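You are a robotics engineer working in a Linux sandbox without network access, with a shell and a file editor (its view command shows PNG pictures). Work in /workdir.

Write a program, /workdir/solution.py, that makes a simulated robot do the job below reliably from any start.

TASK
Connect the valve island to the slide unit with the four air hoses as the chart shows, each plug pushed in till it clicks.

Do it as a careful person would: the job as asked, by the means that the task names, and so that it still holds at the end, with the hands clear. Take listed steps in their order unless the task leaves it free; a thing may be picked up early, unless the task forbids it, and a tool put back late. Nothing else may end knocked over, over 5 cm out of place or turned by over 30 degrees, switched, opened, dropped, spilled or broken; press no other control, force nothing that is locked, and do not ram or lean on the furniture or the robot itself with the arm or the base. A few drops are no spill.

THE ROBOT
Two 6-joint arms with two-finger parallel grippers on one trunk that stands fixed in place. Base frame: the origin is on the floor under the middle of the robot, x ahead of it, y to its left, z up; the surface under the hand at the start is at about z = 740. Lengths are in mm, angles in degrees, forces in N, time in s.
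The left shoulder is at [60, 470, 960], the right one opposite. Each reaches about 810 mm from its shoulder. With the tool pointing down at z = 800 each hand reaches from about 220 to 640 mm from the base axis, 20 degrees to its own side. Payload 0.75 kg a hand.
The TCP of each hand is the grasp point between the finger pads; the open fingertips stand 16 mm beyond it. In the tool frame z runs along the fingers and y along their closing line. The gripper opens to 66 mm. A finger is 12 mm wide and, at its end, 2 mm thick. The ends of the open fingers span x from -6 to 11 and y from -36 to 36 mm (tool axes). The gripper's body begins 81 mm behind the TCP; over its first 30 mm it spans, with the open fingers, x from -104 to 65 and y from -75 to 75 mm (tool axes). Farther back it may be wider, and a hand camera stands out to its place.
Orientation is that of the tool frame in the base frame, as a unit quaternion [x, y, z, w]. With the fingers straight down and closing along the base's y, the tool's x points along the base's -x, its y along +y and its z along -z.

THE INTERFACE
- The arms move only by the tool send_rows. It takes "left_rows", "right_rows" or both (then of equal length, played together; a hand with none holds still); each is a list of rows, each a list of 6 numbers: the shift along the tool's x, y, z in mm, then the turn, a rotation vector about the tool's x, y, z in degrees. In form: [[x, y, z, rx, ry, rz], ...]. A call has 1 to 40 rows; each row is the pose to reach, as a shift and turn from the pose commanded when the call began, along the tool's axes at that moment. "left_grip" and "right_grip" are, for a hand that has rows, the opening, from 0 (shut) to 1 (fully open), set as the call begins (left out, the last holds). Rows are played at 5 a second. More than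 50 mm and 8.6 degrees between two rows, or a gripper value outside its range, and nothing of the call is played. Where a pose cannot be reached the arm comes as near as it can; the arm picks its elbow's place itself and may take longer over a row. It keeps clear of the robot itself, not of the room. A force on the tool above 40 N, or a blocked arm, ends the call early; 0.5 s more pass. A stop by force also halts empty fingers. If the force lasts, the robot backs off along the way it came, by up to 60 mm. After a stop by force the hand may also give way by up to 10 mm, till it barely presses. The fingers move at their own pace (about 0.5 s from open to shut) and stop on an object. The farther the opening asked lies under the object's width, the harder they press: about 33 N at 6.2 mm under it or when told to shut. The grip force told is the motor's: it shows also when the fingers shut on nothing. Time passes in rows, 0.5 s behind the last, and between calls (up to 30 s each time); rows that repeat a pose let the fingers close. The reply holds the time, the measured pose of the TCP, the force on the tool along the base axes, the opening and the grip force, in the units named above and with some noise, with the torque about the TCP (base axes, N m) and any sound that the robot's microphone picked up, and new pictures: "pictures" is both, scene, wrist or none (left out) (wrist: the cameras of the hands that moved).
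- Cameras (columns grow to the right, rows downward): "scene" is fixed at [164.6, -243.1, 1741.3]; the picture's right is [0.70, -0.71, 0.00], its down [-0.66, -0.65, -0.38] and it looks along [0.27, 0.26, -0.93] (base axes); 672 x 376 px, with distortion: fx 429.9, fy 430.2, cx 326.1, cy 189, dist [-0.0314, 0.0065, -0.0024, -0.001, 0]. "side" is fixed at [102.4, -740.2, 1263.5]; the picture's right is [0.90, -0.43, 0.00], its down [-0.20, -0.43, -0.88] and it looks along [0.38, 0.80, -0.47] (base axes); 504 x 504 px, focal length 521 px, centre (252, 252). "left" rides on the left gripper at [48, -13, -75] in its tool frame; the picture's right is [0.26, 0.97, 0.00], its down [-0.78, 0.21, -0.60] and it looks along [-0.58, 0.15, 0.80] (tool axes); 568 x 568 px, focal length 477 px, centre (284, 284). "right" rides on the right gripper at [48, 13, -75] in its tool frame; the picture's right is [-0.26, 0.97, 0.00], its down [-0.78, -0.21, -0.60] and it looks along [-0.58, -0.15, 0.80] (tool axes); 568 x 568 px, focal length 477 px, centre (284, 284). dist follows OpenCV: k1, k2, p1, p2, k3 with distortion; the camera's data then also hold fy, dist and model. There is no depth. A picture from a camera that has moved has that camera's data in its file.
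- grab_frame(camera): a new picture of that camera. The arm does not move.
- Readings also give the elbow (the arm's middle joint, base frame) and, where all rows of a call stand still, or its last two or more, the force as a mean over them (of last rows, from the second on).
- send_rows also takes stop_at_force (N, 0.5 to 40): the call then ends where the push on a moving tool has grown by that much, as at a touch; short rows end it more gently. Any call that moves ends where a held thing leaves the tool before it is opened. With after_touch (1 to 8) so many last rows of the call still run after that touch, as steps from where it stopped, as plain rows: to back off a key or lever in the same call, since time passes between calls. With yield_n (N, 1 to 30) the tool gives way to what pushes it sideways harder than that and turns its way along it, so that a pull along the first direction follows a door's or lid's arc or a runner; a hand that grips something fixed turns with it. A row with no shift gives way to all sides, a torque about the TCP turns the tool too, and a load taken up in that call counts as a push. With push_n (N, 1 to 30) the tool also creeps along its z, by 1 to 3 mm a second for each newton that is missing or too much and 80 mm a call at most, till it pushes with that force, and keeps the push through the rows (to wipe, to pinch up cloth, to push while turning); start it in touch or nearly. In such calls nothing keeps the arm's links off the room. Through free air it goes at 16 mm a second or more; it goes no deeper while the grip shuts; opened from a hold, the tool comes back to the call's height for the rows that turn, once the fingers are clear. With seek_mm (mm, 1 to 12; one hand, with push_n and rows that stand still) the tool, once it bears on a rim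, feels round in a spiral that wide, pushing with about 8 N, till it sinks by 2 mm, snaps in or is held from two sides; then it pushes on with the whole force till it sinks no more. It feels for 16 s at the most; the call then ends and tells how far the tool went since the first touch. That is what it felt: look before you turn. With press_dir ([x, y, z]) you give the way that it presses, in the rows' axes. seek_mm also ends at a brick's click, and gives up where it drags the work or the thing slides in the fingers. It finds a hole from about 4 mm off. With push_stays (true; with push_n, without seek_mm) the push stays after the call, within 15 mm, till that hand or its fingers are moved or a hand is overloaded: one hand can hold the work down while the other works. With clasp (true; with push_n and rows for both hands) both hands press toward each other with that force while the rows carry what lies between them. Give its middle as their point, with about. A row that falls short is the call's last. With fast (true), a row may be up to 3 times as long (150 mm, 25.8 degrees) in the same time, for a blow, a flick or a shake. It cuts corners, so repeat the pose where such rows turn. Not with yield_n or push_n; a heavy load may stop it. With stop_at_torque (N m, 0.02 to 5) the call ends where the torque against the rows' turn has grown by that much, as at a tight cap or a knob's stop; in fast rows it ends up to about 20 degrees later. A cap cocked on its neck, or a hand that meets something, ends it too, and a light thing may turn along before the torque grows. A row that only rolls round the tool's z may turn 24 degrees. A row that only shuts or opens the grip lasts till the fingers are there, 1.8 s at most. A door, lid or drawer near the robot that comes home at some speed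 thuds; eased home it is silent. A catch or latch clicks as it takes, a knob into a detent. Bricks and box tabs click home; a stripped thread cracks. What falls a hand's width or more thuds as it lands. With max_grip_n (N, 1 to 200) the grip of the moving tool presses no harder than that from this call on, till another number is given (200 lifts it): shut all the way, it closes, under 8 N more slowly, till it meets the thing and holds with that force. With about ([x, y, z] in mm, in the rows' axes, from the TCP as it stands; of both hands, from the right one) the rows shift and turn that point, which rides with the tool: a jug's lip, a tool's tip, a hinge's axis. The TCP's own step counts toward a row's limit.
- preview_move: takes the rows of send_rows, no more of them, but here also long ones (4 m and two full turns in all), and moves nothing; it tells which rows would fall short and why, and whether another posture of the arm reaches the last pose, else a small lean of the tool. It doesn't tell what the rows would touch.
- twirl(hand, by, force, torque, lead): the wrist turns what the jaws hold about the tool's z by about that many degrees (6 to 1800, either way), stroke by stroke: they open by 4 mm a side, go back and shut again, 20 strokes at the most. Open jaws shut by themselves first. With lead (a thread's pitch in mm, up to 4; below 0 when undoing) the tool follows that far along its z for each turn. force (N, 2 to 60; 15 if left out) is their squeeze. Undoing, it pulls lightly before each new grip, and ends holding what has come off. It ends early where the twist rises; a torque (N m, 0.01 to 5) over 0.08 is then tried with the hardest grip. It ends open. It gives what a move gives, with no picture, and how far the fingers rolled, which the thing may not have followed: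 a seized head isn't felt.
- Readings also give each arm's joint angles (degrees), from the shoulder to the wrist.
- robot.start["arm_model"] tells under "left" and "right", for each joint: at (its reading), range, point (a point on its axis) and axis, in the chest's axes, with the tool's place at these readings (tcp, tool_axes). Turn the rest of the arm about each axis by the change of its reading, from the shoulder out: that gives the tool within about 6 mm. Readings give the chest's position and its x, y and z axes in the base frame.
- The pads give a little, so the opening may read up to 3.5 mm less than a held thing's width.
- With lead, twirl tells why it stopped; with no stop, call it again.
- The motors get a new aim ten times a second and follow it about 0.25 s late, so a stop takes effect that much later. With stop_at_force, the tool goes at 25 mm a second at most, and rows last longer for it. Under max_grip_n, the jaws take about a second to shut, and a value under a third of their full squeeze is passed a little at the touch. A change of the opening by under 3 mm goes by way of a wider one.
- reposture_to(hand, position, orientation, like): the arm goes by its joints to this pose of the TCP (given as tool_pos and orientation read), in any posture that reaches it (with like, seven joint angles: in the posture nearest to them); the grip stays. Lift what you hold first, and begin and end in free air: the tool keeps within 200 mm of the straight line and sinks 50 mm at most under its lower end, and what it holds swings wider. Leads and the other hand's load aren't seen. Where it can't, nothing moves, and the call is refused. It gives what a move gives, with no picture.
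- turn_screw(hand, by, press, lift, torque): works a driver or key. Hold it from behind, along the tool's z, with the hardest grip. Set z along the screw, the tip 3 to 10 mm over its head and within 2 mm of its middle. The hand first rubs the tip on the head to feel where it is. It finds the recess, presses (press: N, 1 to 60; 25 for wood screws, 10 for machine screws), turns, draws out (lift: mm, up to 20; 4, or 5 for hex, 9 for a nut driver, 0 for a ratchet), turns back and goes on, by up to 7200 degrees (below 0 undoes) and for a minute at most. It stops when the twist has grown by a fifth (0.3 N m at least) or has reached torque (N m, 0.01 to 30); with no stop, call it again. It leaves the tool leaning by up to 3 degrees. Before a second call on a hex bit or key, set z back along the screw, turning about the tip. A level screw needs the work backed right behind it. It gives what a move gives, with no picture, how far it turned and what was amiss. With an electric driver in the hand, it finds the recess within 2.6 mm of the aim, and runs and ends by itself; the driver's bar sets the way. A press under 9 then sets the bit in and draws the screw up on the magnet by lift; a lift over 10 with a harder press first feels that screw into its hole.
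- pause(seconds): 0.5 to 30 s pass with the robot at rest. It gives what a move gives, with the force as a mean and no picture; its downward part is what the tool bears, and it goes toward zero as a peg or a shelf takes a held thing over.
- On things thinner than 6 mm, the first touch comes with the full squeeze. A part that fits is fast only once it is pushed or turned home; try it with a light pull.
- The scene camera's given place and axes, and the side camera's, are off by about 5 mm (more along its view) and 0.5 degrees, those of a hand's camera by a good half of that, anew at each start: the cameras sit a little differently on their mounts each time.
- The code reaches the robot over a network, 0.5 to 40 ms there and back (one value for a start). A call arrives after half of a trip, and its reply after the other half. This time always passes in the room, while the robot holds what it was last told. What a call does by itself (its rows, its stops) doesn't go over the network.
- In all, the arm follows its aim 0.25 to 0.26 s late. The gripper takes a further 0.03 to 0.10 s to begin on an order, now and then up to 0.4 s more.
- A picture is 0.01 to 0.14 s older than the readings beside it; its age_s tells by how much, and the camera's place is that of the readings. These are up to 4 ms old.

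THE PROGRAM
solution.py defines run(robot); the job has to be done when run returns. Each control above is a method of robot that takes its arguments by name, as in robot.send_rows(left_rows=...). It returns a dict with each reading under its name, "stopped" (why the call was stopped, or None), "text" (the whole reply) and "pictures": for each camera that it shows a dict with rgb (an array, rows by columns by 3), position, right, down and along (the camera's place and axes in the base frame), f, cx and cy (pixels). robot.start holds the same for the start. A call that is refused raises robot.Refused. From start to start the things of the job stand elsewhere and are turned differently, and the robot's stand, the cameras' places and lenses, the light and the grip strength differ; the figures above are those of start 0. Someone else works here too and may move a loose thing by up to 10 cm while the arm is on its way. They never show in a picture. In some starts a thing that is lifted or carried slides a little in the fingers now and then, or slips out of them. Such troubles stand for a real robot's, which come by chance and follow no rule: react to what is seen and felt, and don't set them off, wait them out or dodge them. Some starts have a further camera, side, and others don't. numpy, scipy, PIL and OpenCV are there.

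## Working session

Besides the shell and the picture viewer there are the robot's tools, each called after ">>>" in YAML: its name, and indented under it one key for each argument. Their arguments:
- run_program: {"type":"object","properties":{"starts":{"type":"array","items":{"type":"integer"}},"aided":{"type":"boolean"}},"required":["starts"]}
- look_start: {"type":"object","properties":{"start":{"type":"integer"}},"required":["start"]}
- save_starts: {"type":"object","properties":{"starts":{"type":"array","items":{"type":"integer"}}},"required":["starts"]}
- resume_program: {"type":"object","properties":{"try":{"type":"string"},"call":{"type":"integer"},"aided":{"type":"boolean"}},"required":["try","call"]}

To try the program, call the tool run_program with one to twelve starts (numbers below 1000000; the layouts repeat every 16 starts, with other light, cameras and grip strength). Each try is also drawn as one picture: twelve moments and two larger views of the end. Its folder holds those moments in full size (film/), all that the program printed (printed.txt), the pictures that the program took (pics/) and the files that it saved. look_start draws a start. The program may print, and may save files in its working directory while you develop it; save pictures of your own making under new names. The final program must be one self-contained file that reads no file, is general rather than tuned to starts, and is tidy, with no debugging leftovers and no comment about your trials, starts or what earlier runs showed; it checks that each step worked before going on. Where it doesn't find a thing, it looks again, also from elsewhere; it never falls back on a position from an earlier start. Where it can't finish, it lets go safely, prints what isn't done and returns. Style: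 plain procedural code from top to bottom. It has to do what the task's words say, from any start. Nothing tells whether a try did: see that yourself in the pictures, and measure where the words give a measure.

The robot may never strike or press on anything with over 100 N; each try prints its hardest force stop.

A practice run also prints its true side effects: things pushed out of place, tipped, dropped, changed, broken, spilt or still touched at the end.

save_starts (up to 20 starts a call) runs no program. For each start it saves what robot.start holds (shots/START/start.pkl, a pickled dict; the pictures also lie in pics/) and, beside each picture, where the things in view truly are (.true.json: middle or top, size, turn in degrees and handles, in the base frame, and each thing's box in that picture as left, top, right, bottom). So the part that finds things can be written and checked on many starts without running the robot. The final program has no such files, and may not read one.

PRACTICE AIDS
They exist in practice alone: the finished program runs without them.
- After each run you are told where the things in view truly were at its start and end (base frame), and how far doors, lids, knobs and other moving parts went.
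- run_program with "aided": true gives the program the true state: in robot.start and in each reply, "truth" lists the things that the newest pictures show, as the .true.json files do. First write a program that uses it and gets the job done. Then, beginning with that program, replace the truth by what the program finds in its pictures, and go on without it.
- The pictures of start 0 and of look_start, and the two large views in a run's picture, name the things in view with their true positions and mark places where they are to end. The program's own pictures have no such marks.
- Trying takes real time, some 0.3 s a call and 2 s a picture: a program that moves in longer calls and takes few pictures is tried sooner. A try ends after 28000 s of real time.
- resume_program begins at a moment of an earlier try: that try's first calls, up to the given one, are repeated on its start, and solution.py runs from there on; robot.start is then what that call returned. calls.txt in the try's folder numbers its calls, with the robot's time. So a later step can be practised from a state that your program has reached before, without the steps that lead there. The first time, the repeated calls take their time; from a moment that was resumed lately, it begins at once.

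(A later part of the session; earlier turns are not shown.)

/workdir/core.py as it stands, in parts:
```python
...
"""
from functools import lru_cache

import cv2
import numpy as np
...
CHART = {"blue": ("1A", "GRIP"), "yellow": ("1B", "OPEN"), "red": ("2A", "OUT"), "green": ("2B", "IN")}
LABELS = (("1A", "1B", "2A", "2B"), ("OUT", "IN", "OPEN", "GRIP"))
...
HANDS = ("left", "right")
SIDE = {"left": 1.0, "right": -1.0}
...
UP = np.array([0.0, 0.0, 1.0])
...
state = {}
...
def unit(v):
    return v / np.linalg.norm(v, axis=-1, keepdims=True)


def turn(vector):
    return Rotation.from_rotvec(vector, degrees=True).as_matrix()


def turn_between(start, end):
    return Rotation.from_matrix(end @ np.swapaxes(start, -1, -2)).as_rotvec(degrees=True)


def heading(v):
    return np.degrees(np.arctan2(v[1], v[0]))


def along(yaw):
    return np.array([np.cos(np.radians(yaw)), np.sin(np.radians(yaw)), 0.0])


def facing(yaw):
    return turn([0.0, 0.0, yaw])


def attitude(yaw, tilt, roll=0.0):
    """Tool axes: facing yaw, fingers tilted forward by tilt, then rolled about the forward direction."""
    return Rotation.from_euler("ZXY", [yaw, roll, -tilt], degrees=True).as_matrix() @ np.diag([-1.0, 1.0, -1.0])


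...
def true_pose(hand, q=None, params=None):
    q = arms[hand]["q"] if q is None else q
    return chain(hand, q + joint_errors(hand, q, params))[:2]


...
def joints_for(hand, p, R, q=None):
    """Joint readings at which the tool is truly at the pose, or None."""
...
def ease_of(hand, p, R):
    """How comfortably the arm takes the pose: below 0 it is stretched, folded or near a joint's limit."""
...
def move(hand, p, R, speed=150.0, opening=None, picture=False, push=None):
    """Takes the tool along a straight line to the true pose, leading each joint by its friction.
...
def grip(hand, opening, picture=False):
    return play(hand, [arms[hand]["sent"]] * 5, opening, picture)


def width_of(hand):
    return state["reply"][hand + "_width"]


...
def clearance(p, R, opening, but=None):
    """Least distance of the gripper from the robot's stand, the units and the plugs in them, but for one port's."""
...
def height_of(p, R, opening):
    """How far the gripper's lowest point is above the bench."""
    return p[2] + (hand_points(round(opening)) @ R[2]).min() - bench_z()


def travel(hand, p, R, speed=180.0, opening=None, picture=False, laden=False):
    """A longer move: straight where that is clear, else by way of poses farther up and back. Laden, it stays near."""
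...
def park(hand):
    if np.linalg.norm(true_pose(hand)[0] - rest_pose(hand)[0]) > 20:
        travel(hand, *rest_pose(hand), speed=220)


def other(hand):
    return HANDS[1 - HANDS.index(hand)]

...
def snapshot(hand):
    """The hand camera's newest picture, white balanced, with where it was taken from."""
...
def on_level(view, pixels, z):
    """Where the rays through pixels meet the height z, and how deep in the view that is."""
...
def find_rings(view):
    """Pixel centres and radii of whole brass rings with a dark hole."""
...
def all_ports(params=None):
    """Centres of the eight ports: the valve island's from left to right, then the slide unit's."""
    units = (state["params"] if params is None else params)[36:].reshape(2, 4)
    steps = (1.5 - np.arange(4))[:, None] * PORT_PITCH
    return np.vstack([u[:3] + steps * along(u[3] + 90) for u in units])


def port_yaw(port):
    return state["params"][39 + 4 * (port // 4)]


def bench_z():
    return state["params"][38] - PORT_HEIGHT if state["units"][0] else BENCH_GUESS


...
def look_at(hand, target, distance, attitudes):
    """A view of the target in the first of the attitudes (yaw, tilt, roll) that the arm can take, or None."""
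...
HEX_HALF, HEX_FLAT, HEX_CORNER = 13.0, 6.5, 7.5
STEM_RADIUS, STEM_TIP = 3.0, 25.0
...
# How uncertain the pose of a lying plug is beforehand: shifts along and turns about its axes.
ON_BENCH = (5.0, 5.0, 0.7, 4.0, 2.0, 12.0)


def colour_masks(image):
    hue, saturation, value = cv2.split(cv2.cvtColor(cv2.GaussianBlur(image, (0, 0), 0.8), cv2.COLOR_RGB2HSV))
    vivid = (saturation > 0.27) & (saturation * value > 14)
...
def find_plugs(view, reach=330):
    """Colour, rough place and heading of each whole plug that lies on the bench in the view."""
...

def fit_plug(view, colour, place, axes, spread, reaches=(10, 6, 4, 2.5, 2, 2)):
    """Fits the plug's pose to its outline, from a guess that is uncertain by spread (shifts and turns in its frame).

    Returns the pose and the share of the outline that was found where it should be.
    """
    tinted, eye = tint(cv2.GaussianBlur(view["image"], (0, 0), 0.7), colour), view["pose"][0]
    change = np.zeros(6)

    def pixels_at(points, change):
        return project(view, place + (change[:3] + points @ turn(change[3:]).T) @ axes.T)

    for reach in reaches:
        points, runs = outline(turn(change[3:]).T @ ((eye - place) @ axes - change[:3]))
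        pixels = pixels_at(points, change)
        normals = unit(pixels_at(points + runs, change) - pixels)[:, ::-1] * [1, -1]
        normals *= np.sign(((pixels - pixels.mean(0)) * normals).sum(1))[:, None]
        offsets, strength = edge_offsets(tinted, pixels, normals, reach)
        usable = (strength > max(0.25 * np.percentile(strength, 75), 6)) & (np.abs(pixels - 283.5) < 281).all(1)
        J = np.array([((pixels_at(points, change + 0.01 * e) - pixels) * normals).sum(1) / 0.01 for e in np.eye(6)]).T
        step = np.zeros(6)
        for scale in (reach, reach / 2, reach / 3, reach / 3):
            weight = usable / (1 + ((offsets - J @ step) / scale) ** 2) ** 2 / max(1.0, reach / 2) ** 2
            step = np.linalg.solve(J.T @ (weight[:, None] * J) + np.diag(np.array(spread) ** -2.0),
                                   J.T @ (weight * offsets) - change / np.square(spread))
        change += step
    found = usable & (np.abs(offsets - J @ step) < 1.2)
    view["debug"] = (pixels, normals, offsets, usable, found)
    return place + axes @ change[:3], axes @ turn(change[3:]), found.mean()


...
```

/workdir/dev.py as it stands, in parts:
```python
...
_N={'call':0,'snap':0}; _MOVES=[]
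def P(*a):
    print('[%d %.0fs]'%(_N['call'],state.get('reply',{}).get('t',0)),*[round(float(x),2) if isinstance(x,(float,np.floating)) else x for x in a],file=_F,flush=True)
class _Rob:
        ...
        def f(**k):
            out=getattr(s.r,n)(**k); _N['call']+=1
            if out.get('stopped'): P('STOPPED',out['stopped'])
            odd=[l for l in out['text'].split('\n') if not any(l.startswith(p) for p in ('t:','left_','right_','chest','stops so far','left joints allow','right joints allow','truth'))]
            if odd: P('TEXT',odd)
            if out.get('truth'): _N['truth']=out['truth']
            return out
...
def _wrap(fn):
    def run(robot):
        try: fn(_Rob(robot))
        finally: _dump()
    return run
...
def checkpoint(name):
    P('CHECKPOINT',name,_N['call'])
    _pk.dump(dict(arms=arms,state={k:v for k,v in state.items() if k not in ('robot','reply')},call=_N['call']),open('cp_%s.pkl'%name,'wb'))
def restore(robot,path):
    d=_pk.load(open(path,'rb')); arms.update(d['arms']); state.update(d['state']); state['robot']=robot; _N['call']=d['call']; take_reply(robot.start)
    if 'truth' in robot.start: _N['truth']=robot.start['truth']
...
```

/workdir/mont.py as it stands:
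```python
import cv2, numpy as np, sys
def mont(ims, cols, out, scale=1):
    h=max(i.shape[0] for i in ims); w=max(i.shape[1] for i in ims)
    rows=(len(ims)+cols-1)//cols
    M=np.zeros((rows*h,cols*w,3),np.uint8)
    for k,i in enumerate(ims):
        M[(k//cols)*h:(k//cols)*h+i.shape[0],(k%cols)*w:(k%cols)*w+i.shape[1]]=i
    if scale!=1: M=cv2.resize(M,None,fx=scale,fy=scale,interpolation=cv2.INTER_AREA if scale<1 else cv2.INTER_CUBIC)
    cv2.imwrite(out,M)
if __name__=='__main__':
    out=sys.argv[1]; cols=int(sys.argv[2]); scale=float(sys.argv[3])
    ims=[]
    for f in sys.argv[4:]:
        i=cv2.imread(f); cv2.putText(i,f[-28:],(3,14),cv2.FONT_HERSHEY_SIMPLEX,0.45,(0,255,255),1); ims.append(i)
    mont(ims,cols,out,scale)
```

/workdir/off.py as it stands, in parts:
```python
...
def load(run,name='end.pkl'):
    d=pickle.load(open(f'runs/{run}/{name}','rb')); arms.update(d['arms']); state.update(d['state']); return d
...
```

View /workdir/v/m.png

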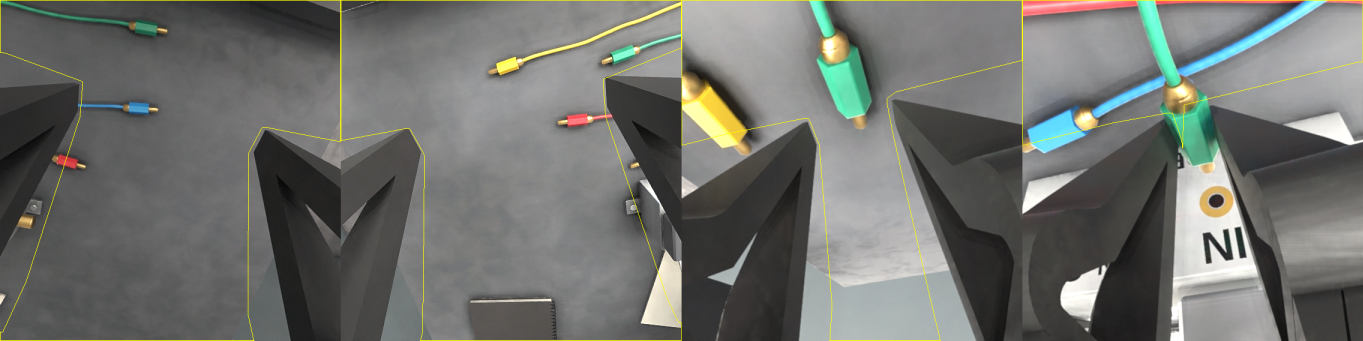

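```bash
cd /workdir && cat > src/f_scan.py <<'E'


# ---------------------------------------------------------------- finding the loose plugs

def note_plugs(view):
    """Keeps the plugs that a view shows, in place of the nearest earlier sightings, and returns them."""
    found = find_plugs(view)
    for plug in found:
        same = [p for p in loose(plug["colour"]) if not any(p is new for new in found)]
        nearest = min(same, key=lambda p: np.linalg.norm(p["place"] - plug["place"]), default=None)
        if nearest and np.linalg.norm(nearest["place"] - plug["place"]) < 200:
            forget(nearest)
        state["plugs"].append(plug)
    return found


def forget(plug):
    state["plugs"] = [p for p in state["plugs"] if p is not plug]


def loose(colour):
    return [plug for plug in state["plugs"] if plug["colour"] == colour]


def look_down(target, distance, yaw=0.0):
    """A view from above by whichever arm can take it, the nearer one first."""
    for hand in sorted(HANDS, key=lambda hand: -SIDE[hand] * (target[1] - all_ports()[:, 1].mean())):
        attitudes = [(yaw - SIDE[hand] * swing, tilt, -SIDE[hand] * roll)
                     for tilt, swing, roll in ((-15, 0, 0), (-5, 0, 0), (-5, 20, 10), (5, 30, 10), (15, 45, 10))]
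        view = look_at(hand, target, distance, attitudes)
        if view:
            return view
    return None


def bench_spots(ahead=-170):
    middle = all_ports().mean(0)
    return [np.array([middle[0] + ahead, middle[1] + y, bench_z()]) for y in (400, 280, 160, 0, -140, -260, -380)]


def scan_bench():
    for spot in bench_spots():
        view = look_down(spot, 400)
        if view:
            note_plugs(view)


def locate(colour, port):
    """A fresh sighting of a loose plug of this colour: first where the one for this port lay, then all over the bench."""
    last = max(loose(colour), key=lambda plug: plug["place"][1] * (1 if port < 4 else -1), default=None)
    near = last["place"] if last else all_ports()[port]
    looks = [(near, 330)] if last else []
    for ahead, distance in ((-170, 400), (-60, 330), (-260, 330)):
        looks += [(spot, distance) for spot in sorted(bench_spots(ahead), key=lambda spot: abs(spot[1] - near[1]))]
    forget(last)
    for spot, distance in looks:
        view = look_down(spot, distance)
        found = [plug for plug in note_plugs(view) if plug["colour"] == colour] if view else []
        P('locate',colour,spot,view and view['name'],[(p['place'],round(heading(p['axes'][:,0])),round(p['quality'],2)) for p in found])
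        if found:
            return min(found, key=lambda plug: np.linalg.norm(plug["place"] - near))
    return None
E
cat > src/g_pick.py <<'E'


# ---------------------------------------------------------------- picking up and putting down

# A hold is the plug's pose in the tool frame. A good one has the plug about this far beyond the TCP.
HOLD_DEPTH = 12.3
TILTS = (25, 30, 20, 35, 40)
HELD_WIDTH = (11.0, 15.2)


def pose_for(hold, place, yaw, roll):
    """Tool pose that has the held plug level at a place and heading, with the hand rolled about the plug."""
    axis = hold[1][:, 0]
    across = unit(np.array([0.0, 1.0, 0.0]) - axis[1] * axis)
    R = facing(yaw) @ turn([roll, 0.0, 0.0]) @ np.array([axis, across, np.cross(axis, across)])
    return place - R @ hold[0], R


def seat_plan(hand, port, hold):
    """The merit and the roll of the best way to seat a held plug in a port; the merit is below 0 if there is none."""
    forward, plans = along(port_yaw(port)), [(-1.0, 0.0)]
    for roll in -SIDE[hand] * np.array([0, 10, 20, 30]):
        p, R = pose_for(hold, all_ports()[port] - HEX_HALF * forward, port_yaw(port), roll)
        ease = min(ease_of(hand, p + 3 * forward, R), ease_of(hand, p - 50 * forward, R))
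        room = clearance(p, R, 18, but=port) if ease > 0.05 else -1
        if room > 0:
            plans.append((2 + min(ease, 1) + min(room, 3) / 6 - abs(roll) / 60, roll))
    return max(plans)


def grasp_pose(plug, tilt, roll, opening):
    """Tool pose with a lying plug between the fingertips and the lower fingertip on the bench."""
    R = attitude(heading(plug["axes"][:, 0]), tilt, roll)
    below = height_of(plug["place"], R, opening)
    return plug["place"] - max(below / R[2, 2], HOLD_DEPTH - 1.5) * R[:, 2], R


def opening_for(roll):
    return 21.0 if abs(roll) < 15 else 18.0


def plan_pick(plug, port):
    """The best hand, tilt and roll to take a plug with; direct tells that the hold will also do to seat it."""
    plans = []
    for hand in HANDS:
        for tilt in TILTS:
            seat = None
            for roll in (0, 10, -10, 20, -20, 25, -25, 30, -30, 35, -35, 40, -40):
                p, R = grasp_pose(plug, tilt, roll, opening_for(roll))
                ease = min(ease_of(hand, p, R), ease_of(hand, p - 45 * R[:, 2], R))
                room = clearance(p, R, opening_for(roll)) if ease > 0.05 else -1
                if room > 2:
                    seat = seat or seat_plan(hand, port, (np.array([0, 0, HOLD_DEPTH]), attitude(0, tilt).T))
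                    direct = seat[0] > 0 and abs(roll) <= 20
                    merit = min(ease, 1) + min(room, 10) / 10 - abs(roll) / 20 - abs(tilt - 26) / 30 + direct * (2 + seat[0])
                    plans.append(dict(hand=hand, tilt=tilt, roll=roll, direct=direct, merit=merit))
                    if ease > 1 and room > 10:
                        break
    return max(plans, key=lambda plan: plan["merit"], default=None)


def holding(hand):
    return HELD_WIDTH[0] < width_of(hand) < HELD_WIDTH[1] and state["reply"][hand + "_grip_force"] > 5


def back_away(hand, distance, opening=None):
    p, R = true_pose(hand)
    return move(hand, p - distance * R[:, 2], R, 80, opening)


def touch_down(hand, p, R):
    """Lowers the fingertips till they bear lightly on the bench, which is expected with the tool at the pose."""
    for height in (3.0, 0.5, -1.5, -3.5, -5.5, -7.5):
        goal = p + height * UP
        if not move(hand, goal, R, 40):
            return False
        short, force = true_pose(hand)[0][2] - goal[2], state["reply"][hand + "_contact_force"][2]
        P(' down',height,short,force)
        if short + force / 5 > 2:
            return True
    return False


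def pick(plug, plan):
    """Takes a plug by its hexagon and lifts it. Returns the hold, or None with the hand empty and lifted."""
    hand, tilt, roll, opening = plan["hand"], plan["tilt"], plan["roll"], opening_for(plan["roll"])
    park(other(hand))
    for height, spread in ((45, ON_BENCH), (20, (2.0, 2.0, 0.7, 4.0, 2.0, 4.0))):
        p, R = grasp_pose(plug, tilt, roll, opening)
        if not travel(hand, p - height * R[:, 2], R, opening=opening + (8 if height > 30 else 0), picture=True):
            return None
        view = snapshot(hand)
        place, axes, quality = fit_plug(view, plug["colour"], plug["place"], plug["axes"], spread, WIDE_SEARCH)
        P('hover',view['name'],place-plug['place'],place[2]-bench_z(),turn_between(plug['axes'],axes),quality)
        if quality < 0.4:
            return None
        plug.update(place=place, axes=axes)
    p, R = grasp_pose(plug, tilt, roll, opening)
    if clearance(p, R, opening) < 0 or not touch_down(hand, p, R):
        back_away(hand, 45)
        return None
    landed = true_pose(hand)[0]
    P('landed',landed-p,'height',height_of(*true_pose(hand),opening))
    move(hand, landed - abs(roll) / 15 * UP, R, 40)
    grip(hand, 0, picture=True)
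    p, R = true_pose(hand)
    place = (plug["place"] + (landed[2] - grasp_pose(plug, tilt, roll, opening)[0][2]) * UP - p) @ R
    hold = holding(hand) and see_hold(snapshot(hand), plug["colour"], (place * [1, 0, 1], attitude(0, tilt).T))
    P('gripped',width_of(hand),place)
    if not hold:
        grip(hand, opening + 3)
        back_away(hand, 45)
        return None
    move(hand, p - 45 * R[:, 2], R, 80)
    return hold


def see_hold(view, colour, hold):
    """The hold as a view shows it, from an earlier guess; None if the plug cannot be made out."""
    p, R = true_pose(view["hand"], view["q"])
    axis = hold[1][:, 0]
    across = unit(np.array([0.0, 1.0, 0.0]) - axis[1] * axis)
    axes, fits = R @ np.array([axis, across, np.cross(axis, across)]).T, []
    for shift, pitch in ((0, 0), (5, 0), (-5, 0), (0, 12), (0, -12)):
        for spin in (0, 30):
            guess = p + R @ hold[0] + shift * axes[:, 0], axes @ turn([0, pitch, 0]) @ turn([spin, 0, 0])
            fits.append(fit_plug(view, colour, *guess, IN_HAND))
        place, axes_seen, quality = max(fits, key=lambda fit: fit[2])
        if quality > 0.7:
            break
    hold = (place - p) @ R, R.T @ axes_seen
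    P(' hold',view['name'],hold[0],'tilt',np.degrees(np.arcsin(hold[1][2,0])),'skew',np.degrees(hold[1][1,0]),'tip',hold[0]+25*hold[1][:,0],'w',view['opening'],[round(float(f[2]),2) for f in fits])
    return hold if quality > 0.45 else None


def spots_for(plug, port):
    """Clear places and headings on the bench from which a plug could be taken for its port, the nearest first."""
    face, yaw = all_ports().mean(0), heading(plug["axes"][:, 0])
    others = [p["place"] for p in state["plugs"] if p is not plug]
    anchors = [all_ports()[p] for p, colour in state["plugged"].items() if colour == plug["colour"]]
    spots = []
    for x in face[0] - np.arange(110, 260, 30):
        for y in plug["place"][1] + np.arange(-300, 301, 50):
            for swing in (0, -30, 30, -60, 60):
                place = np.array([x, y, bench_z() + HEX_FLAT])
                if x > 250 and all(np.linalg.norm(place - p) > 50 for p in others) and all(
                        np.linalg.norm(place - p) < 500 for p in anchors):
                    cost = np.linalg.norm(place - plug["place"]) + 2 * abs(swing) + 0.3 * abs(y - all_ports()[port][1])
                    spots.append((cost, place, yaw + swing))
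    return [spot[1:] for spot in sorted(spots, key=lambda spot: spot[0])]


def put_down(hand, plug, hold, port):
    """Lays the held plug where it is easy to take again, or else just below the hand, and lets go."""
    p, R = true_pose(hand)
    plug.update(place=p + R @ hold[0], axes=R @ hold[1])
    tries = 0
    for place, yaw in spots_for(plug, port):
        p, R = pose_for(hold, place, yaw, 0)
        p = p + max(0.5, 0.5 - height_of(p, R, 14)) * UP
        if tries < 12 and min(ease_of(hand, p, R), ease_of(hand, p + 40 * UP, R)) > 0.3 and clearance(p, R, 24) > 15:
            tries += 1
            plan = plan_pick(dict(place=place, axes=facing(yaw)), port)
            if plan and plan["direct"] and travel(hand, p + 40 * UP, R, 120, laden=True):
                P('put down',place,yaw)
                break
    p, R = true_pose(hand)
    plug.update(place=p + R @ hold[0], axes=R @ hold[1])
    drop = min(height_of(p, R, 14), plug["place"][2] - bench_z() - HEX_CORNER) - 1
    if holding(hand) and clearance(p - drop * UP, R, 24) > 0:
        move(hand, p - drop * UP, R, 60)
    grip(hand, 24)
    back_away(hand, 45)
    plug["place"][2] = bench_z() + HEX_FLAT
E
cat > src/h_seat.py <<'E'


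# ---------------------------------------------------------------- plugging in

STEM_LENGTH = STEM_TIP - HEX_HALF
# Where a hole may lie from where it is seen (to the left, up), and how near the stem must come to slide in.
HOLE_OFFSETS = np.stack(np.meshgrid(*[np.arange(-5, 5.01, 0.25)] * 2, indexing="ij"), -1)
CAPTURE = 1.2


def port_axes(port):
    return facing(port_yaw(port))


def see_hole(view, port):
    """Where the port's hole is, as seen between the fingers; None if it does not show."""
    centre, forward, eye = all_ports()[port], along(port_yaw(port)), view["pose"][0]
    for pixel, _ in find_rings(view):
        ray = on_level(view, pixel, centre[2])[0] - eye
        hit = eye + ray * ((centre - eye) @ forward) / (ray @ forward)
        if np.linalg.norm(hit - centre) < 5:
            return hit
    return None


def stem_pose(job, offset):
    """Tool pose with the stem's tip at an offset (in, left, up) from the hole."""
    place = job["hole"] + port_axes(job["port"]) @ (np.asarray(offset) - [STEM_TIP, 0, 0])
    return pose_for(job["hold"], place, port_yaw(job["port"]), job["roll"])


def stem_offset(job):
    p, R = true_pose(job["hand"])
    return (p + R @ (job["hold"][0] + STEM_TIP * job["hold"][1][:, 0]) - job["hole"]) @ port_axes(job["port"])


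def take_aim(job, offset):
    """Brings the stem before the port and looks at the hold; False if the plug is lost or held too badly."""
    hand = job["hand"]
    if not (travel(hand, *stem_pose(job, offset), 130, picture=True, laden=True) and holding(hand)):
        return False
    job["view"] = snapshot(hand)
    hold = see_hold(job["view"], job["colour"], job["hold"])
    if not hold:
        return False
    job["hold"] = hold
    merit, job["roll"] = seat_plan(hand, job["port"], hold)
    return merit > 0


def try_hole(job, aim):
    """Feels for the hole at one spot. Returns whether the stem went in, and where it met the port."""
    hand, depth = job["hand"], None
    for standoff in (5.0, 2.5, 2.5, 2.5):
        move(hand, *stem_pose(job, np.r_[-standoff, aim]), 25)
        if standoff < 3 and np.linalg.norm(stem_offset(job)[1:] - aim) < 0.45:
            break
    before = stem_offset(job)
    trail = [before]
    for goal in (2.0, 4.5, 7.0):
        if not move(hand, *stem_pose(job, np.r_[goal, aim]), 20, push=np.zeros(3)):
            break
        trail.append(stem_offset(job))
        if goal > 3 and trail[-1][0] - trail[-2][0] < 0.7:
            break
    P(' peck',aim,*trail,np.array(state['reply'][hand+'_contact_force']))
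    went_in = len(trail) == 4 and trail[-1][0] - trail[-2][0] > 0.7
    return went_in, (before[1:] + trail[min(1, len(trail) - 1)][1:]) / 2


def push_home(job):
    """Pushes the stem in harder and harder till it clicks, then lets the arm slacken. True if it clicked."""
    hand, forward, heard = job["hand"], along(port_yaw(job["port"])), len(state["heard"])
    line = stem_offset(job)[1:]
    for force in (3, 6, 9, 12, 15, 18, 21, 24):
        clicked = "snap" in str(state["heard"][heard:])
        goal = np.r_[min(stem_offset(job)[0] + 2.5, STEM_LENGTH + 6), line]
        moved = move(hand, *stem_pose(job, goal), 20, push=force * forward)
        P(' push',force,stem_offset(job),np.array(state['reply'][hand+'_contact_force']),width_of(hand))
        if clicked or not moved:
            break
    move(hand, *stem_pose(job, np.r_[stem_offset(job)[0] - 0.3, line]), 20, push=np.zeros(3))
    P(' relaxed',stem_offset(job),np.array(state['reply'][hand+'_contact_force']))
    return "snap" in str(state["heard"][heard:])


def plug_in(job):
    """Carries the held plug to its port and seats it. If that fails, the plug is left clear of the port."""
    hand, port = job["hand"], job["port"]
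    merit, job["roll"] = seat_plan(hand, port, job["hold"])
    job["hole"] = all_ports()[port]
    if merit < 0 or not take_aim(job, (-50, 0, 15)):
        return False
    belief = 1 / (1 + ((HOLE_OFFSETS / [1.0, 1.3]) ** 2).sum(-1) / 4) ** 3
    for attempt in range(16):
        if attempt % 4 == 0:
            if not take_aim(job, (-22, -3 * SIDE[hand], -10)):
                return False
            hole = see_hole(job["view"], port)
            P(' hole',port,None if hole is None else hole-all_ports()[port],'roll',job['roll'])
            job["hole"] = job["hole"] if hole is None else hole
        elif not take_aim(job, np.r_[-9, aim]):
            return False
        aim = HOLE_OFFSETS.reshape(-1, 2)[gaussian_filter(belief, 3).argmax()]
        went_in, met = try_hole(job, aim)
        if went_in and push_home(job):
            P('SEATED',port,hand,'attempt',attempt,'met',met)
            return True
        belief *= 1 - 0.85 / (1 + (np.linalg.norm(HOLE_OFFSETS - met, axis=-1) / CAPTURE) ** 6)
        move(hand, *stem_pose(job, np.r_[-6, stem_offset(job)[1:]]), 25)
    return False


def ports_of(colour):
    return [4 * side + LABELS[side].index(label) for side, label in enumerate(CHART[colour])]


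def connect_end(colour, ports):
    """One go at getting a loose plug of a hose into one of its open ports; False if no such plug is to be found."""
    plug = locate(colour, ports[0])
    if not plug:
        return False
    port = ports[0] if plug["place"][1] > all_ports()[:, 1].mean() else ports[-1]
    plan = plan_pick(plug, port)
    P('PLAN',colour,port,plan)
    hold = plan and pick(plug, plan)
    if hold:
        hand = plan["hand"]
        job = dict(hand=hand, colour=colour, port=port, hold=hold)
        if plan["direct"] and plug_in(job):
            grip(hand, 22)
            back_away(hand, 45)
            state["plugged"][port] = colour
            forget(plug)
        else:
            put_down(hand, plug, job["hold"], port)
    return True


def connect_hose(colour):
    for _ in range(10):
        ports = [port for port in ports_of(colour) if port not in state["plugged"]]
        checkpoint('%s%d_%d'%(colour,len(ports),_N['call']))
        if not ports or not connect_end(colour, ports):
            return
E
python3 - <<'E'
s=open('src/e_plug.py').read()
s=s.replace('''ON_BENCH = (5.0, 5.0, 0.7, 4.0, 2.0, 12.0)
''','''ON_BENCH = (5.0, 5.0, 0.7, 4.0, 2.0, 12.0)
IN_HAND = (3.0, 0.7, 1.0, 3.0, 3.0, 2.0)
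# How far (pixels) the outline is sought in each round of a fit.
NEAR_SEARCH, WIDE_SEARCH = (10, 6, 4, 2.5, 2, 2), (18, 12, 8, 5, 3, 2, 2)
''')
s=s.replace("reaches=(10, 6, 4, 2.5, 2, 2)","reaches=NEAR_SEARCH")
open('src/e_plug.py','w').write(s)
E
cat src/*.py > core.py
cat > t20.py <<'E'
from off import *
import time
for s in range(32,48):
    run=glob.glob(f'runs/01[45]_start{s}')[0][5:]; d=load(run); o=[]
    t0=time.time()
    for c in CHART:
        L=sorted(loose(c),key=lambda p:-p['place'][1])
        for p,port in zip((L[0],L[-1]),ports_of(c)):
            if p['axes'][1,0]*(p['place'][1]+100)<0: p['axes']=facing(180)@p['axes']
            pl=plan_pick(p,port)
            o.append('%s%d:'%(c[0],port)+('NONE' if not pl else '%s t%d r%d %s%.1f'%(pl['hand'][0],pl['tilt'],pl['roll'],'' if pl['direct'] else 'RELOC',pl['merit'])))
    print(s%16,' | '.join(o),'%.1fs'%((time.time()-t0)/8))
E
python3 t20.py
```

```text
0 b0:l t25 r0 7.5 | b7:r t30 r20 5.6 | y1:l t25 r0 7.5 | y6:r t25 r0 7.3 | r2:l t25 r0 7.5 | r4:r t30 r0 7.4 | g3:l t25 r0 7.3 | g5:r t30 r0 7.4 0.1s
1 b0:l t25 r0 7.5 | b7:r t25 r20 5.7 | y1:l t25 r0 7.2 | y6:r t25 r0 7.1 | r2:l t25 r0 7.3 | r4:r t30 r0 7.4 | g3:l t25 r-10 6.2 | g5:r t30 r0 7.3 0.1s
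2 b0:l t30 r0 7.2 | b7:r t25 r0 6.9 | y1:l t30 r0 6.7 | y6:r t25 r0 6.5 | r2:r t35 r-20 5.6 | r4:r t25 r0 7.1 | g3:r t30 r0 7.4 | g5:r t25 r0 6.7 0.1s
3 b0:l t25 r0 7.5 | b7:r t20 r10 6.1 | y1:r t25 r0 7.1 | y6:r t25 r0 6.6 | r2:r t30 r-20 5.9 | r4:r t25 r0 7.3 | g3:l t35 r0 5.5 | g5:r t25 r0 6.9 0.2s
4 b0:l t20 r0 6.9 | b7:r t20 r30 RELOC-0.3 | y1:l t30 r0 6.6 | y6:r t25 r0 6.8 | r2:NONE | r4:r t25 r30 RELOC0.3 | g3:l t20 r0 RELOC1.5 | g5:r t25 r0 7.1 0.1s
5 b0:l t25 r0 7.5 | b7:r t25 r0 6.8 | y1:l t25 r0 7.5 | y6:r t25 r0 7.1 | r2:l t25 r-10 6.8 | r4:r t30 r0 7.4 | g3:l t30 r0 7.0 | g5:r t30 r0 7.4 0.1s
6 b0:l t25 r0 7.5 | b7:r t20 r10 6.0 | y1:r t25 r0 7.3 | y6:r t30 r0 6.6 | r2:r t30 r0 7.4 | r4:r t30 r0 7.3 | g3:l t30 r0 6.5 | g5:r t25 r0 6.9 0.1s
7 b0:l t30 r0 7.2 | b7:r t25 r0 6.8 | y1:l t30 r0 6.7 | y6:r t25 r0 6.8 | r2:r t35 r-20 5.4 | r4:r t25 r0 6.5 | g3:r t30 r-20 6.2 | g5:r t25 r0 7.1 0.1s
8 b0:l t25 r0 7.5 | b7:NONE | y1:l t20 r20 6.2 | y6:r t30 r0 7.1 | r2:l t20 r-20 5.8 | r4:r t30 r0 7.4 | g3:l t25 r20 6.5 | g5:r t30 r0 7.4 0.1s
9 b0:r t30 r0 7.4 | b7:r t20 r0 6.7 | y1:r t25 r10 7.0 | y6:r t25 r0 5.7 | r2:l t35 r0 6.4 | r4:r t30 r0 6.8 | g3:r t40 r0 6.2 | g5:r t30 r10 5.9 0.1s
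10 b0:l t25 r0 7.1 | b7:NONE | y1:l t30 r0 6.6 | y6:r t25 r0 6.6 | r2:r t30 r0 7.3 | r4:r t25 r0 6.9 | g3:r t25 r0 7.5 | g5:r t25 r0 6.7 0.1s
11 b0:l t20 r-20 5.2 | b7:r t25 r0 6.9 | y1:l t30 r0 6.8 | y6:r t25 r0 6.8 | r2:l t35 r0 5.9 | r4:r t25 r25 RELOC0.2 | g3:r t35 r0 6.8 | g5:r t25 r0 7.2 0.1s
12 b0:l t25 r-20 6.5 | b7:r t25 r0 6.6 | y1:l t25 r0 7.5 | y6:r t25 r0 6.9 | r2:l t25 r0 7.3 | r4:r t25 r20 6.2 | g3:l t25 r-35 RELOC-0.5 | g5:r t25 r0 7.3 0.1s
13 b0:l t20 r0 7.0 | b7:r t20 r0 6.7 | y1:l t30 r0 7.2 | y6:NONE | r2:l t25 r0 6.7 | r4:r t25 r20 5.5 | g3:l t35 r0 6.0 | g5:r t25 r0 7.0 0.1s
14 b0:l t25 r0 7.5 | b7:r t30 r0 7.1 | y1:l t20 r20 5.6 | y6:r t30 r-20 6.4 | r2:l t25 r0 7.5 | r4:r t30 r0 7.4 | g3:l t25 r0 7.5 | g5:r t30 r0 7.4 0.1s
15 b0:l t25 r0 7.5 | b7:r t25 r0 7.1 | y1:l t25 r0 7.5 | y6:r t30 r0 7.3 | r2:l t25 r-10 7.0 | r4:r t30 r0 7.4 | g3:l t30 r0 7.2 | g5:r t30 r0 7.4 0.1s
```

```bash
cd /workdir && cat > t21.py <<'E'
from off import *
for s,c,i in ((36,'red',0),(40,'blue',-1),(42,'blue',-1),(44,'green',0),(36,'blue',-1)):
    run=glob.glob(f'runs/01[45]_start{s}')[0][5:]; d=load(run)
    p=sorted(loose(c),key=lambda p:-p['place'][1])[i]; print(s%16,c,p['place'],heading(p['axes'][:,0]),state['params'][36:])
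    for hand in HANDS:
      for tilt in (0,10,20,30,40):
        o=[]
        for roll in (0,20,-20,30,-30,40,-40):
            P,R=grasp_pose(p,tilt,roll,18); e=ease_of(hand,P,R); 
            if e>-1: o.append('r%d e%.1f c%.0f'%(roll,e,clearance(P,R,18)))
        if o: print('  ',hand,tilt,' | '.join(o))
E
python3 t21.py
```

```text
4 red [509.76 105.67 746.02] 99.80170499160448 [ 578.    -21.    778.51   -0.57  575.27 -291.22  778.49   -0.55]
   left 0 r0 e0.4 c17 | r-20 e1.2 c37 | r-30 e-0.4 c51
   left 10 r0 e-0.4 c4 | r-20 e0.7 c26 | r-30 e-0.2 c42
   left 20 r-20 e-0.5 c18 | r-30 e-0.0 c35 | r-40 e-1.0 c54
   left 30 r-30 e-0.8 c29 | r-40 e-0.4 c46
   right 10 r-40 e-0.4 c61
   right 20 r-30 e-0.3 c35 | r-40 e-0.3 c54
   right 30 r-20 e-0.6 c13 | r-30 e-0.4 c29 | r-40 e-0.0 c46
   right 40 r-20 e-0.1 c4 | r-30 e-0.2 c20 | r-40 e-0.3 c40
8 blue [ 440.5  -267.13  750.68] -80.7089704721822 [ 477.13   80.91  783.19   -0.89  473.02 -189.23  783.23   -0.91]
   right 0 r0 e2.3 c-22 | r20 e0.1 c-9 | r-20 e1.9 c-21 | r-30 e1.2 c-29 | r-40 e0.3 c-31
   right 10 r0 e2.8 c-21 | r20 e1.0 c-6 | r-20 e1.7 c-23 | r-30 e1.0 c-29 | r-40 e-0.0 c-30
   right 20 r0 e2.5 c-21 | r20 e1.1 c-4 | r-20 e1.4 c-24 | r-30 e0.7 c-29 | r-40 e-0.3 c-30
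   right 30 r0 e2.1 c-22 | r20 e0.8 c-3 | r-20 e1.1 c-25 | r-30 e0.3 c-30 | r-40 e-0.7 c-30
   right 40 r0 e1.6 c-25 | r20 e0.6 c-4 | r-20 e0.7 c-28 | r30 e-0.9 c10 | r-30 e-0.0 c-30 | r-40 e-0.1 c-29
10 blue [ 512.77 -429.25  746.53] -76.0452637419669 [ 532.07  -62.27  779.05    0.38  533.85 -332.32  779.07    0.42]
   right 0 r0 e2.8 c-17 | r20 e0.4 c-9 | r-20 e1.5 c-26 | r30 e-0.6 c2 | r-30 e0.6 c-30 | r-40 e-0.6 c-40
   right 10 r0 e2.8 c-20 | r20 e0.4 c-11 | r-20 e1.6 c-26 | r-30 e0.7 c-30 | r-40 e-0.4 c-33
   right 20 r0 e2.7 c-21 | r20 e1.0 c-10 | r-20 e1.6 c-25 | r-30 e0.8 c-30 | r-40 e-0.3 c-30
   right 30 r0 e2.5 c-22 | r20 e1.5 c-9 | r-20 e1.4 c-29 | r-30 e0.7 c-29 | r-40 e-0.2 c-30
   right 40 r0 e2.2 c-25 | r20 e0.8 c-9 | r-20 e1.3 c-29 | r-30 e0.6 c-30 | r-40 e-0.2 c-30
12 green [501.01  91.26 748.2 ] 85.23793447660248 [ 525.03   35.34  780.71   -0.13  524.51 -234.64  780.77   -0.11]
   left 0 r0 e0.3 c-18 | r-20 e1.6 c-15 | r-30 e1.0 c2
   left 10 r0 e-0.2 c-18 | r-20 e1.0 c-14 | r-30 e0.8 c5
   left 20 r-20 e0.2 c-14 | r-30 e0.7 c3 | r-40 e-0.6 c17
   left 30 r-20 e-0.4 c-17 | r-30 e-0.4 c-0 | r-40 e-0.1 c17
   left 40 r-30 e-1.0 c-5 | r-40 e-0.5 c15
   right 10 r-40 e-0.7 c17
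   right 20 r-20 e-0.7 c-14 | r-30 e-0.0 c3 | r-40 e-0.3 c17
   right 30 r-20 e-0.3 c-17 | r-30 e0.1 c-0 | r-40 e0.3 c17
   right 40 r0 e-0.3 c-23 | r-20 e0.1 c-19 | r-30 e-0.4 c-5 | r-40 e-0.9 c15
4 blue [ 544.33 -379.73  745.99] -84.22962925946234 [ 578.    -21.    778.51   -0.57  575.27 -291.22  778.49   -0.55]
   right 0 r0 e2.2 c-21 | r20 e0.5 c-9 | r-20 e0.7 c-21 | r30 e-0.8 c9 | r-30 e-0.1 c-28
   right 10 r0 e2.1 c-22 | r20 e1.0 c-7 | r-20 e0.6 c-22 | r30 e0.2 c11 | r-30 e-0.2 c-29
   right 20 r0 e1.9 c-22 | r20 e1.8 c-7 | r-20 e0.4 c-24 | r30 e0.4 c11 | r-30 e-0.3 c-29
   right 30 r0 e1.6 c-22 | r20 e2.3 c-9 | r-20 e0.1 c-30 | r30 e0.2 c8 | r-30 e-0.4 c-29
   right 40 r0 e1.2 c-25 | r20 e1.9 c-11 | r-20 e-0.2 c-30 | r30 e0.2 c3 | r-30 e-0.4 c-30
```

```bash
cd /workdir && cat > t21.py <<'E'
from off import *
for s,c,i in ((40,'blue',-1),(42,'blue',-1),(44,'green',0),(36,'blue',-1)):
    run=glob.glob(f'runs/01[45]_start{s}')[0][5:]; d=load(run)
    p=sorted(loose(c),key=lambda p:-p['place'][1])[i]; print(s%16,c,p['place'],heading(p['axes'][:,0]),state['params'][36:])
    hand=HANDS[-i]
    for tilt in (-20,0,20,30,40):
        for roll in (30,35):
            P,R=grasp_pose(p,tilt,-SIDE[hand]*roll,18); q=joints_for(hand,P,R)
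            print('  ',tilt,roll,q,round(clearance(P,R,18)))
E
python3 t21.py
```

```text
8 blue [ 440.5  -267.13  750.68] -80.7089704721822 [ 477.13   80.91  783.19   -0.89  473.02 -189.23  783.23   -0.91]
   -20 30 [ 22.96  28.18 128.2  118.85  13.49 -23.03] 5
   -20 35 [ 23.51  28.67 131.27 139.8   18.4  -45.  ] 14
   0 30 [ 35.75  27.86 124.5  -90.2    9.23 198.11] 8
   0 35 [  36.98   28.22  127.61 -119.47   13.42  228.38] 17
   20 30 [ 45.84  33.51 114.7  -66.48  35.07 183.14] 16
   20 35 [ 47.29  33.74 117.44 -76.62  35.5  195.69] 24
   30 30 [ 49.37  38.32 107.81 -61.93  47.77 181.38] 13
   30 35 [ 50.76  38.48 110.27 -68.54  47.73 190.88] 22
   40 30 [ 51.93  44.13  99.81 -58.91  60.21 180.  ] 10
   40 35 [ 53.17  44.22 101.95 -63.36  59.95 187.72] 18
10 blue [ 512.77 -429.25  746.53] -76.0452637419669 [ 532.07  -62.27  779.05    0.38  533.85 -332.32  779.07    0.42]
   -20 30 [ -8.77  33.75 114.15  70.67  33.32   0.65] 5
   -20 35 [ -9.75  33.82 117.26  83.83  33.7  -14.65] 12
   0 30 [  2.09  29.26 120.81  85.51   7.38  -4.96] 2
   0 35 [  1.53  29.39 124.25 -41.    -8.98 121.11] 12
   20 30 [ 14.36  30.62 121.05 -93.56  21.96 185.04] 7
   20 35 [  14.46   30.8   124.34 -114.47   24.18  207.52] 15
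   30 30 [ 20.    33.7  118.5  -87.84  34.59 184.58] 8
   30 35 [ 20.35  33.89 121.51 -99.98  35.85 199.23] 15
   40 30 [ 24.8   38.09 114.29 -82.9   46.78 184.27] 5
   40 35 [ 25.32  38.26 116.92 -90.49  47.49 195.13] 13
12 green [501.01  91.26 748.2 ] 85.23793447660248 [ 525.03   35.34  780.71   -0.13  524.51 -234.64  780.77   -0.11]
   -20 30 [ 40.07  42.88  93.08   2.33   8.03 119.74] 0
   -20 35 [ 41.2   42.49  96.42 -62.06   2.76 183.16] 9
   0 30 [ 47.36  47.63  80.22 -35.47  34.4  160.83] 2
   0 35 [ 48.67  46.99  83.87 -47.68  31.7  173.25] 12
   20 30 [ 52.6   59.31  57.77 -38.46  64.52 162.16] 3
   20 35 [ 53.84  58.19  62.03 -44.39  61.75 169.39] 12
   30 30 [ 54.34  69.85  38.53 -40.06  81.57 158.57] 0
   30 35 [ 55.48  67.85  44.33 -44.41  78.15 165.2 ] 8
   40 30 None -5
   40 35 None 3
4 blue [ 544.33 -379.73  745.99] -84.22962925946234 [ 578.    -21.    778.51   -0.57  575.27 -291.22  778.49   -0.55]
   -20 30 [  0.96  35.38 110.36  78.19  22.     7.32] 9
   -20 35 [  0.71  35.22 113.86  97.94  21.93 -14.08] 19
   0 30 [ 11.83  33.2  111.83 -29.49   4.76 123.46] 9
   0 35 [ 12.1   33.   115.56  47.34  -6.09  46.82] 19
   20 30 [ 22.25  36.73 106.72 -64.95  29.06 166.67] 11
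   20 35 [ 22.94  36.51 110.2  -79.53  28.36 183.15] 20
   30 30 [ 26.52  40.68 101.67 -64.26  41.72 168.87] 8
   30 35 [ 27.31  40.44 104.86 -73.27  40.99 180.48] 16
   40 30 [ 29.96  45.81  95.07 -63.    54.16 169.48] 3
   40 35 [ 30.75  45.56  97.91 -68.87  53.43 178.55] 11
```

```bash
cd /workdir && python3 - <<'E'
s=open('src/g_pick.py').read()
a=s.index('def pose_for'); b=s.index('def seat_plan')
s=s[:a]+'''def upright(axis):
    """Plug axes in the tool frame for a plug along this axis: y across the fingers and z toward the wrist."""
    across = -np.sign(axis[0]) * unit(np.array([0.0, 1.0, 0.0]) - axis[1] * axis)
    return np.array([axis, across, np.cross(axis, across)]).T


def pose_for(hold, place, yaw, roll):
    """Tool pose that has the held plug level at a place and heading, with the hand rolled about the plug."""
    R = facing(yaw) @ turn([roll, 0.0, 0.0]) @ upright(hold[1][:, 0]).T
    return place - R @ hold[0], R


'''+s[b:]
a=s.index('def grasp_pose'); b=s.index('def holding')
s=s[:a]+'''def grasp_pose(plug, plan):
    """Tool pose with a lying plug between the fingertips and the lower fingertip on the bench."""
    R = attitude(heading(plug["axes"][:, 0]), plan["tilt"], plan["roll"]) @ facing(plan["twist"])
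    depth = height_of(plug["place"], R, plan["opening"]) / R[2, 2]
    return plug["place"] - max(depth, HOLD_DEPTH - 1.5) * R[:, 2], R


def plan_pick(plug, port=None):
    """The best way to take a plug: so that it can be seated in the port or, with no port, just to move it."""
    plans = []
    for hand, tilt, twist in product(HANDS, *(SEATING_GRASPS if port is not None else OTHER_GRASPS)):
        seat = 1 if port is None else seat_plan(hand, port, (np.array([0, 0, HOLD_DEPTH]), attitude(0, tilt).T))[0]
        for roll in (0, 10, -10, 20, -20) + ((25, -25, 30, -30, 35, -35, 40, -40) if port is None else ()):
            plan = dict(hand=hand, tilt=tilt, twist=twist, roll=roll, opening=21.0 if abs(roll) < 15 else 18.0)
            p, R = grasp_pose(plug, plan)
            ease = min(ease_of(hand, p, R), ease_of(hand, p - 45 * R[:, 2], R)) if seat > 0 else -1
            room = clearance(p, R, plan["opening"]) if ease > 0.05 else -1
            if room > 2:
                plan["merit"] = seat + min(ease, 1) + min(room, 10) / 10 - abs(roll) / 20 - abs(tilt - 26) / 30 - twist / 500
                plans.append(plan)
                if ease > 1 and room > 10:
                    break
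    return max(plans, key=lambda plan: plan["merit"], default=None)


'''+s[b:]
s=s.replace('TILTS = (25, 30, 20, 35, 40)\n','''# Tilts of the fingers toward the stem, and twists of the hand about its fingers.
SEATING_GRASPS, OTHER_GRASPS = ((20, 25, 30, 35, 40), (0,)), ((-20, -10, 0, 10, 20, 30, 40), (0, 180))
''')
s=s.replace('''hand, tilt, roll, opening = plan["hand"], plan["tilt"], plan["roll"], opening_for(plan["roll"])''','''hand, opening = plan["hand"], plan["opening"]''')
s=s.replace('grasp_pose(plug, tilt, roll, opening)','grasp_pose(plug, plan)')
s=s.replace('abs(roll) / 15 * UP','abs(plan["roll"]) / 15 * UP')
s=s.replace('(place * [1, 0, 1], attitude(0, tilt).T))','(place * [1, 0, 1], R.T @ plug["axes"]))')
s=s.replace('''    axis = hold[1][:, 0]
    across = unit(np.array([0.0, 1.0, 0.0]) - axis[1] * axis)
    axes, fits = R @ np.array([axis, across, np.cross(axis, across)]).T, []
''','''    axes, fits = R @ upright(unit(hold[1][:, 0] * [1, 0, 1])), []
''')
s=s.replace('''            plan = plan_pick(dict(place=place, axes=facing(yaw)), port)
            if plan and plan["direct"] and travel''','''            if plan_pick(dict(place=place, axes=facing(yaw)), port) and travel''')
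open('src/g_pick.py','w').write(s)
s=open('src/h_seat.py').read()
s=s.replace('''    plan = plan_pick(plug, port)
    P('PLAN',colour,port,plan)''','''    direct = plan_pick(plug, port)
    plan = direct or plan_pick(plug)
    P('PLAN',colour,port,bool(direct),plan)''').replace('if plan["direct"] and plug_in','if direct and plug_in')
open('src/h_seat.py','w').write(s)
s=open('src/a_head.py').read()
s=s.replace('from functools import lru_cache\n','from functools import lru_cache\nfrom itertools import product\n')
open('src/a_head.py','w').write(s)
s=open('t20.py').read()
s=s.replace("pl=plan_pick(p,port)","d=plan_pick(p,port); pl=d or plan_pick(p)").replace("'' if pl['direct'] else 'RELOC'","'' if d else 'RELOC%d '%pl['twist']").replace("o.append(","(not d or abs(pl['roll'])>10) and o.append(")
open('t20.py','w').write(s)
E
cat src/*.py > core.py; python3 t20.py
cat > build.sh <<'E'
#!/bin/bash
cd /workdir; cat src/*.py > core.py
if [ "$1" = final ]; then grep -vE '^\s*(P|checkpoint)\(' core.py > solution.py; else cat core.py dev.py $1 > solution.py; fi
python3 -m py_compile solution.py
E
cat > exp9.py <<'E'
def _exp(robot):
    restore(robot,'/workdir/runs/014_start32/cp_plugs.pkl')
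    connect_hose('green')
run=_wrap(_exp)
E
./build.sh exp9.py; grep CHECK runs/014_start32/out.txt; tail -n 2 runs/014_start32/calls.txt | cut -c1-200
```

```text
0 b7:r t30 r20 3.6 0.1s
1 b7:r t25 r20 3.7 0.1s
2 r2:r t35 r-20 3.6 0.1s
3 r2:r t30 r-20 3.9 0.1s
4 b7:r t20 r30 RELOC180 0.9 | r2:l t-10 r0 RELOC0 1.8 | r4:r t0 r0 RELOC0 2.1 | g3:l t20 r0 RELOC0 2.5 0.2s
5  0.1s
6  0.1s
7 r2:r t35 r-20 3.4 | g3:r t30 r-20 4.2 0.1s
8 b7:r t30 r30 RELOC180 1.0 | y1:l t20 r20 4.2 | r2:l t20 r-20 3.8 | g3:l t25 r20 4.5 0.2s
9  0.1s
10 b7:r t30 r30 RELOC180 0.5 0.2s
11 b0:l t20 r-20 3.2 | r4:r t30 r25 RELOC0 1.0 0.1s
12 b0:l t25 r-20 4.5 | r4:r t25 r20 4.2 | g3:l t20 r-35 RELOC180 0.5 0.2s
13 y6:NONE | r4:r t25 r20 3.5 0.1s
14 y1:l t20 r20 3.6 | y6:r t30 r-20 4.4 0.1s
15  0.1s
[25 95s] CHECKPOINT survey 25
[33 121s] CHECKPOINT plugs 33
32 118.4 s send_rows
33 120.9 s send_rows
```

>>> resume_program:
  try: "014_start32"
  call: 33
  aided: true

```text
start 32: the program ran to its end; ended at 255 s after 63 calls; force stops 0; side effects: none; picture: runs/016_start32/film.png
truly, at the start (base frame, mm): blue air hose middle [426.0, 57.0, 743.0]; blue plug middle [389.0, 349.0, 746.0], turned -172.0 degrees; blue plug middle [489.0, -231.0, 746.0], turned -153.0 degrees; yellow air hose middle [276.0, -18.0, 743.0]; yellow plug middle [282.0, 279.0, 746.0], turned 175.0 degrees; yellow plug middle [271.0, -316.0, 746.0], turned 175.0 degrees; red air hose middle [487.0, 20.0, 743.0]; red plug middle [533.0, 314.0, 746.0], turned 166.0 degrees; red plug middle [428.0, -271.0, 746.0], turned 171.0 degrees; green air hose middle [327.0, -20.0, 743.0]; green plug middle [326.0, 277.0, 746.0], turned 176.0 degrees; green plug middle [328.0, -317.0, 746.0], turned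 177.0 degrees
truly, at the end (base frame, mm): blue air hose middle [426.0, 57.0, 743.0]; blue plug middle [389.0, 349.0, 746.0], turned -172.0 degrees; blue plug middle [489.0, -231.0, 746.0], turned -153.0 degrees; yellow air hose middle [262.0, -18.0, 743.0]; yellow plug middle [282.0, 277.0, 746.0], turned 175.0 degrees; yellow plug middle [272.0, -313.0, 746.0], turned -175.0 degrees; red air hose middle [487.0, 20.0, 743.0]; red plug middle [533.0, 314.0, 746.0], turned 166.0 degrees; red plug middle [428.0, -271.0, 746.0], turned 171.0 degrees; green air hose middle [368.0, -65.0, 755.0]; green plug middle [517.0, 19.0, 780.0], turned -89.0 degrees; green plug middle [517.0, -164.0, 779.0], turned 94.0 degrees; hose chart middle [742.0, -109.0, 873.0], turned -101.0 degrees
```

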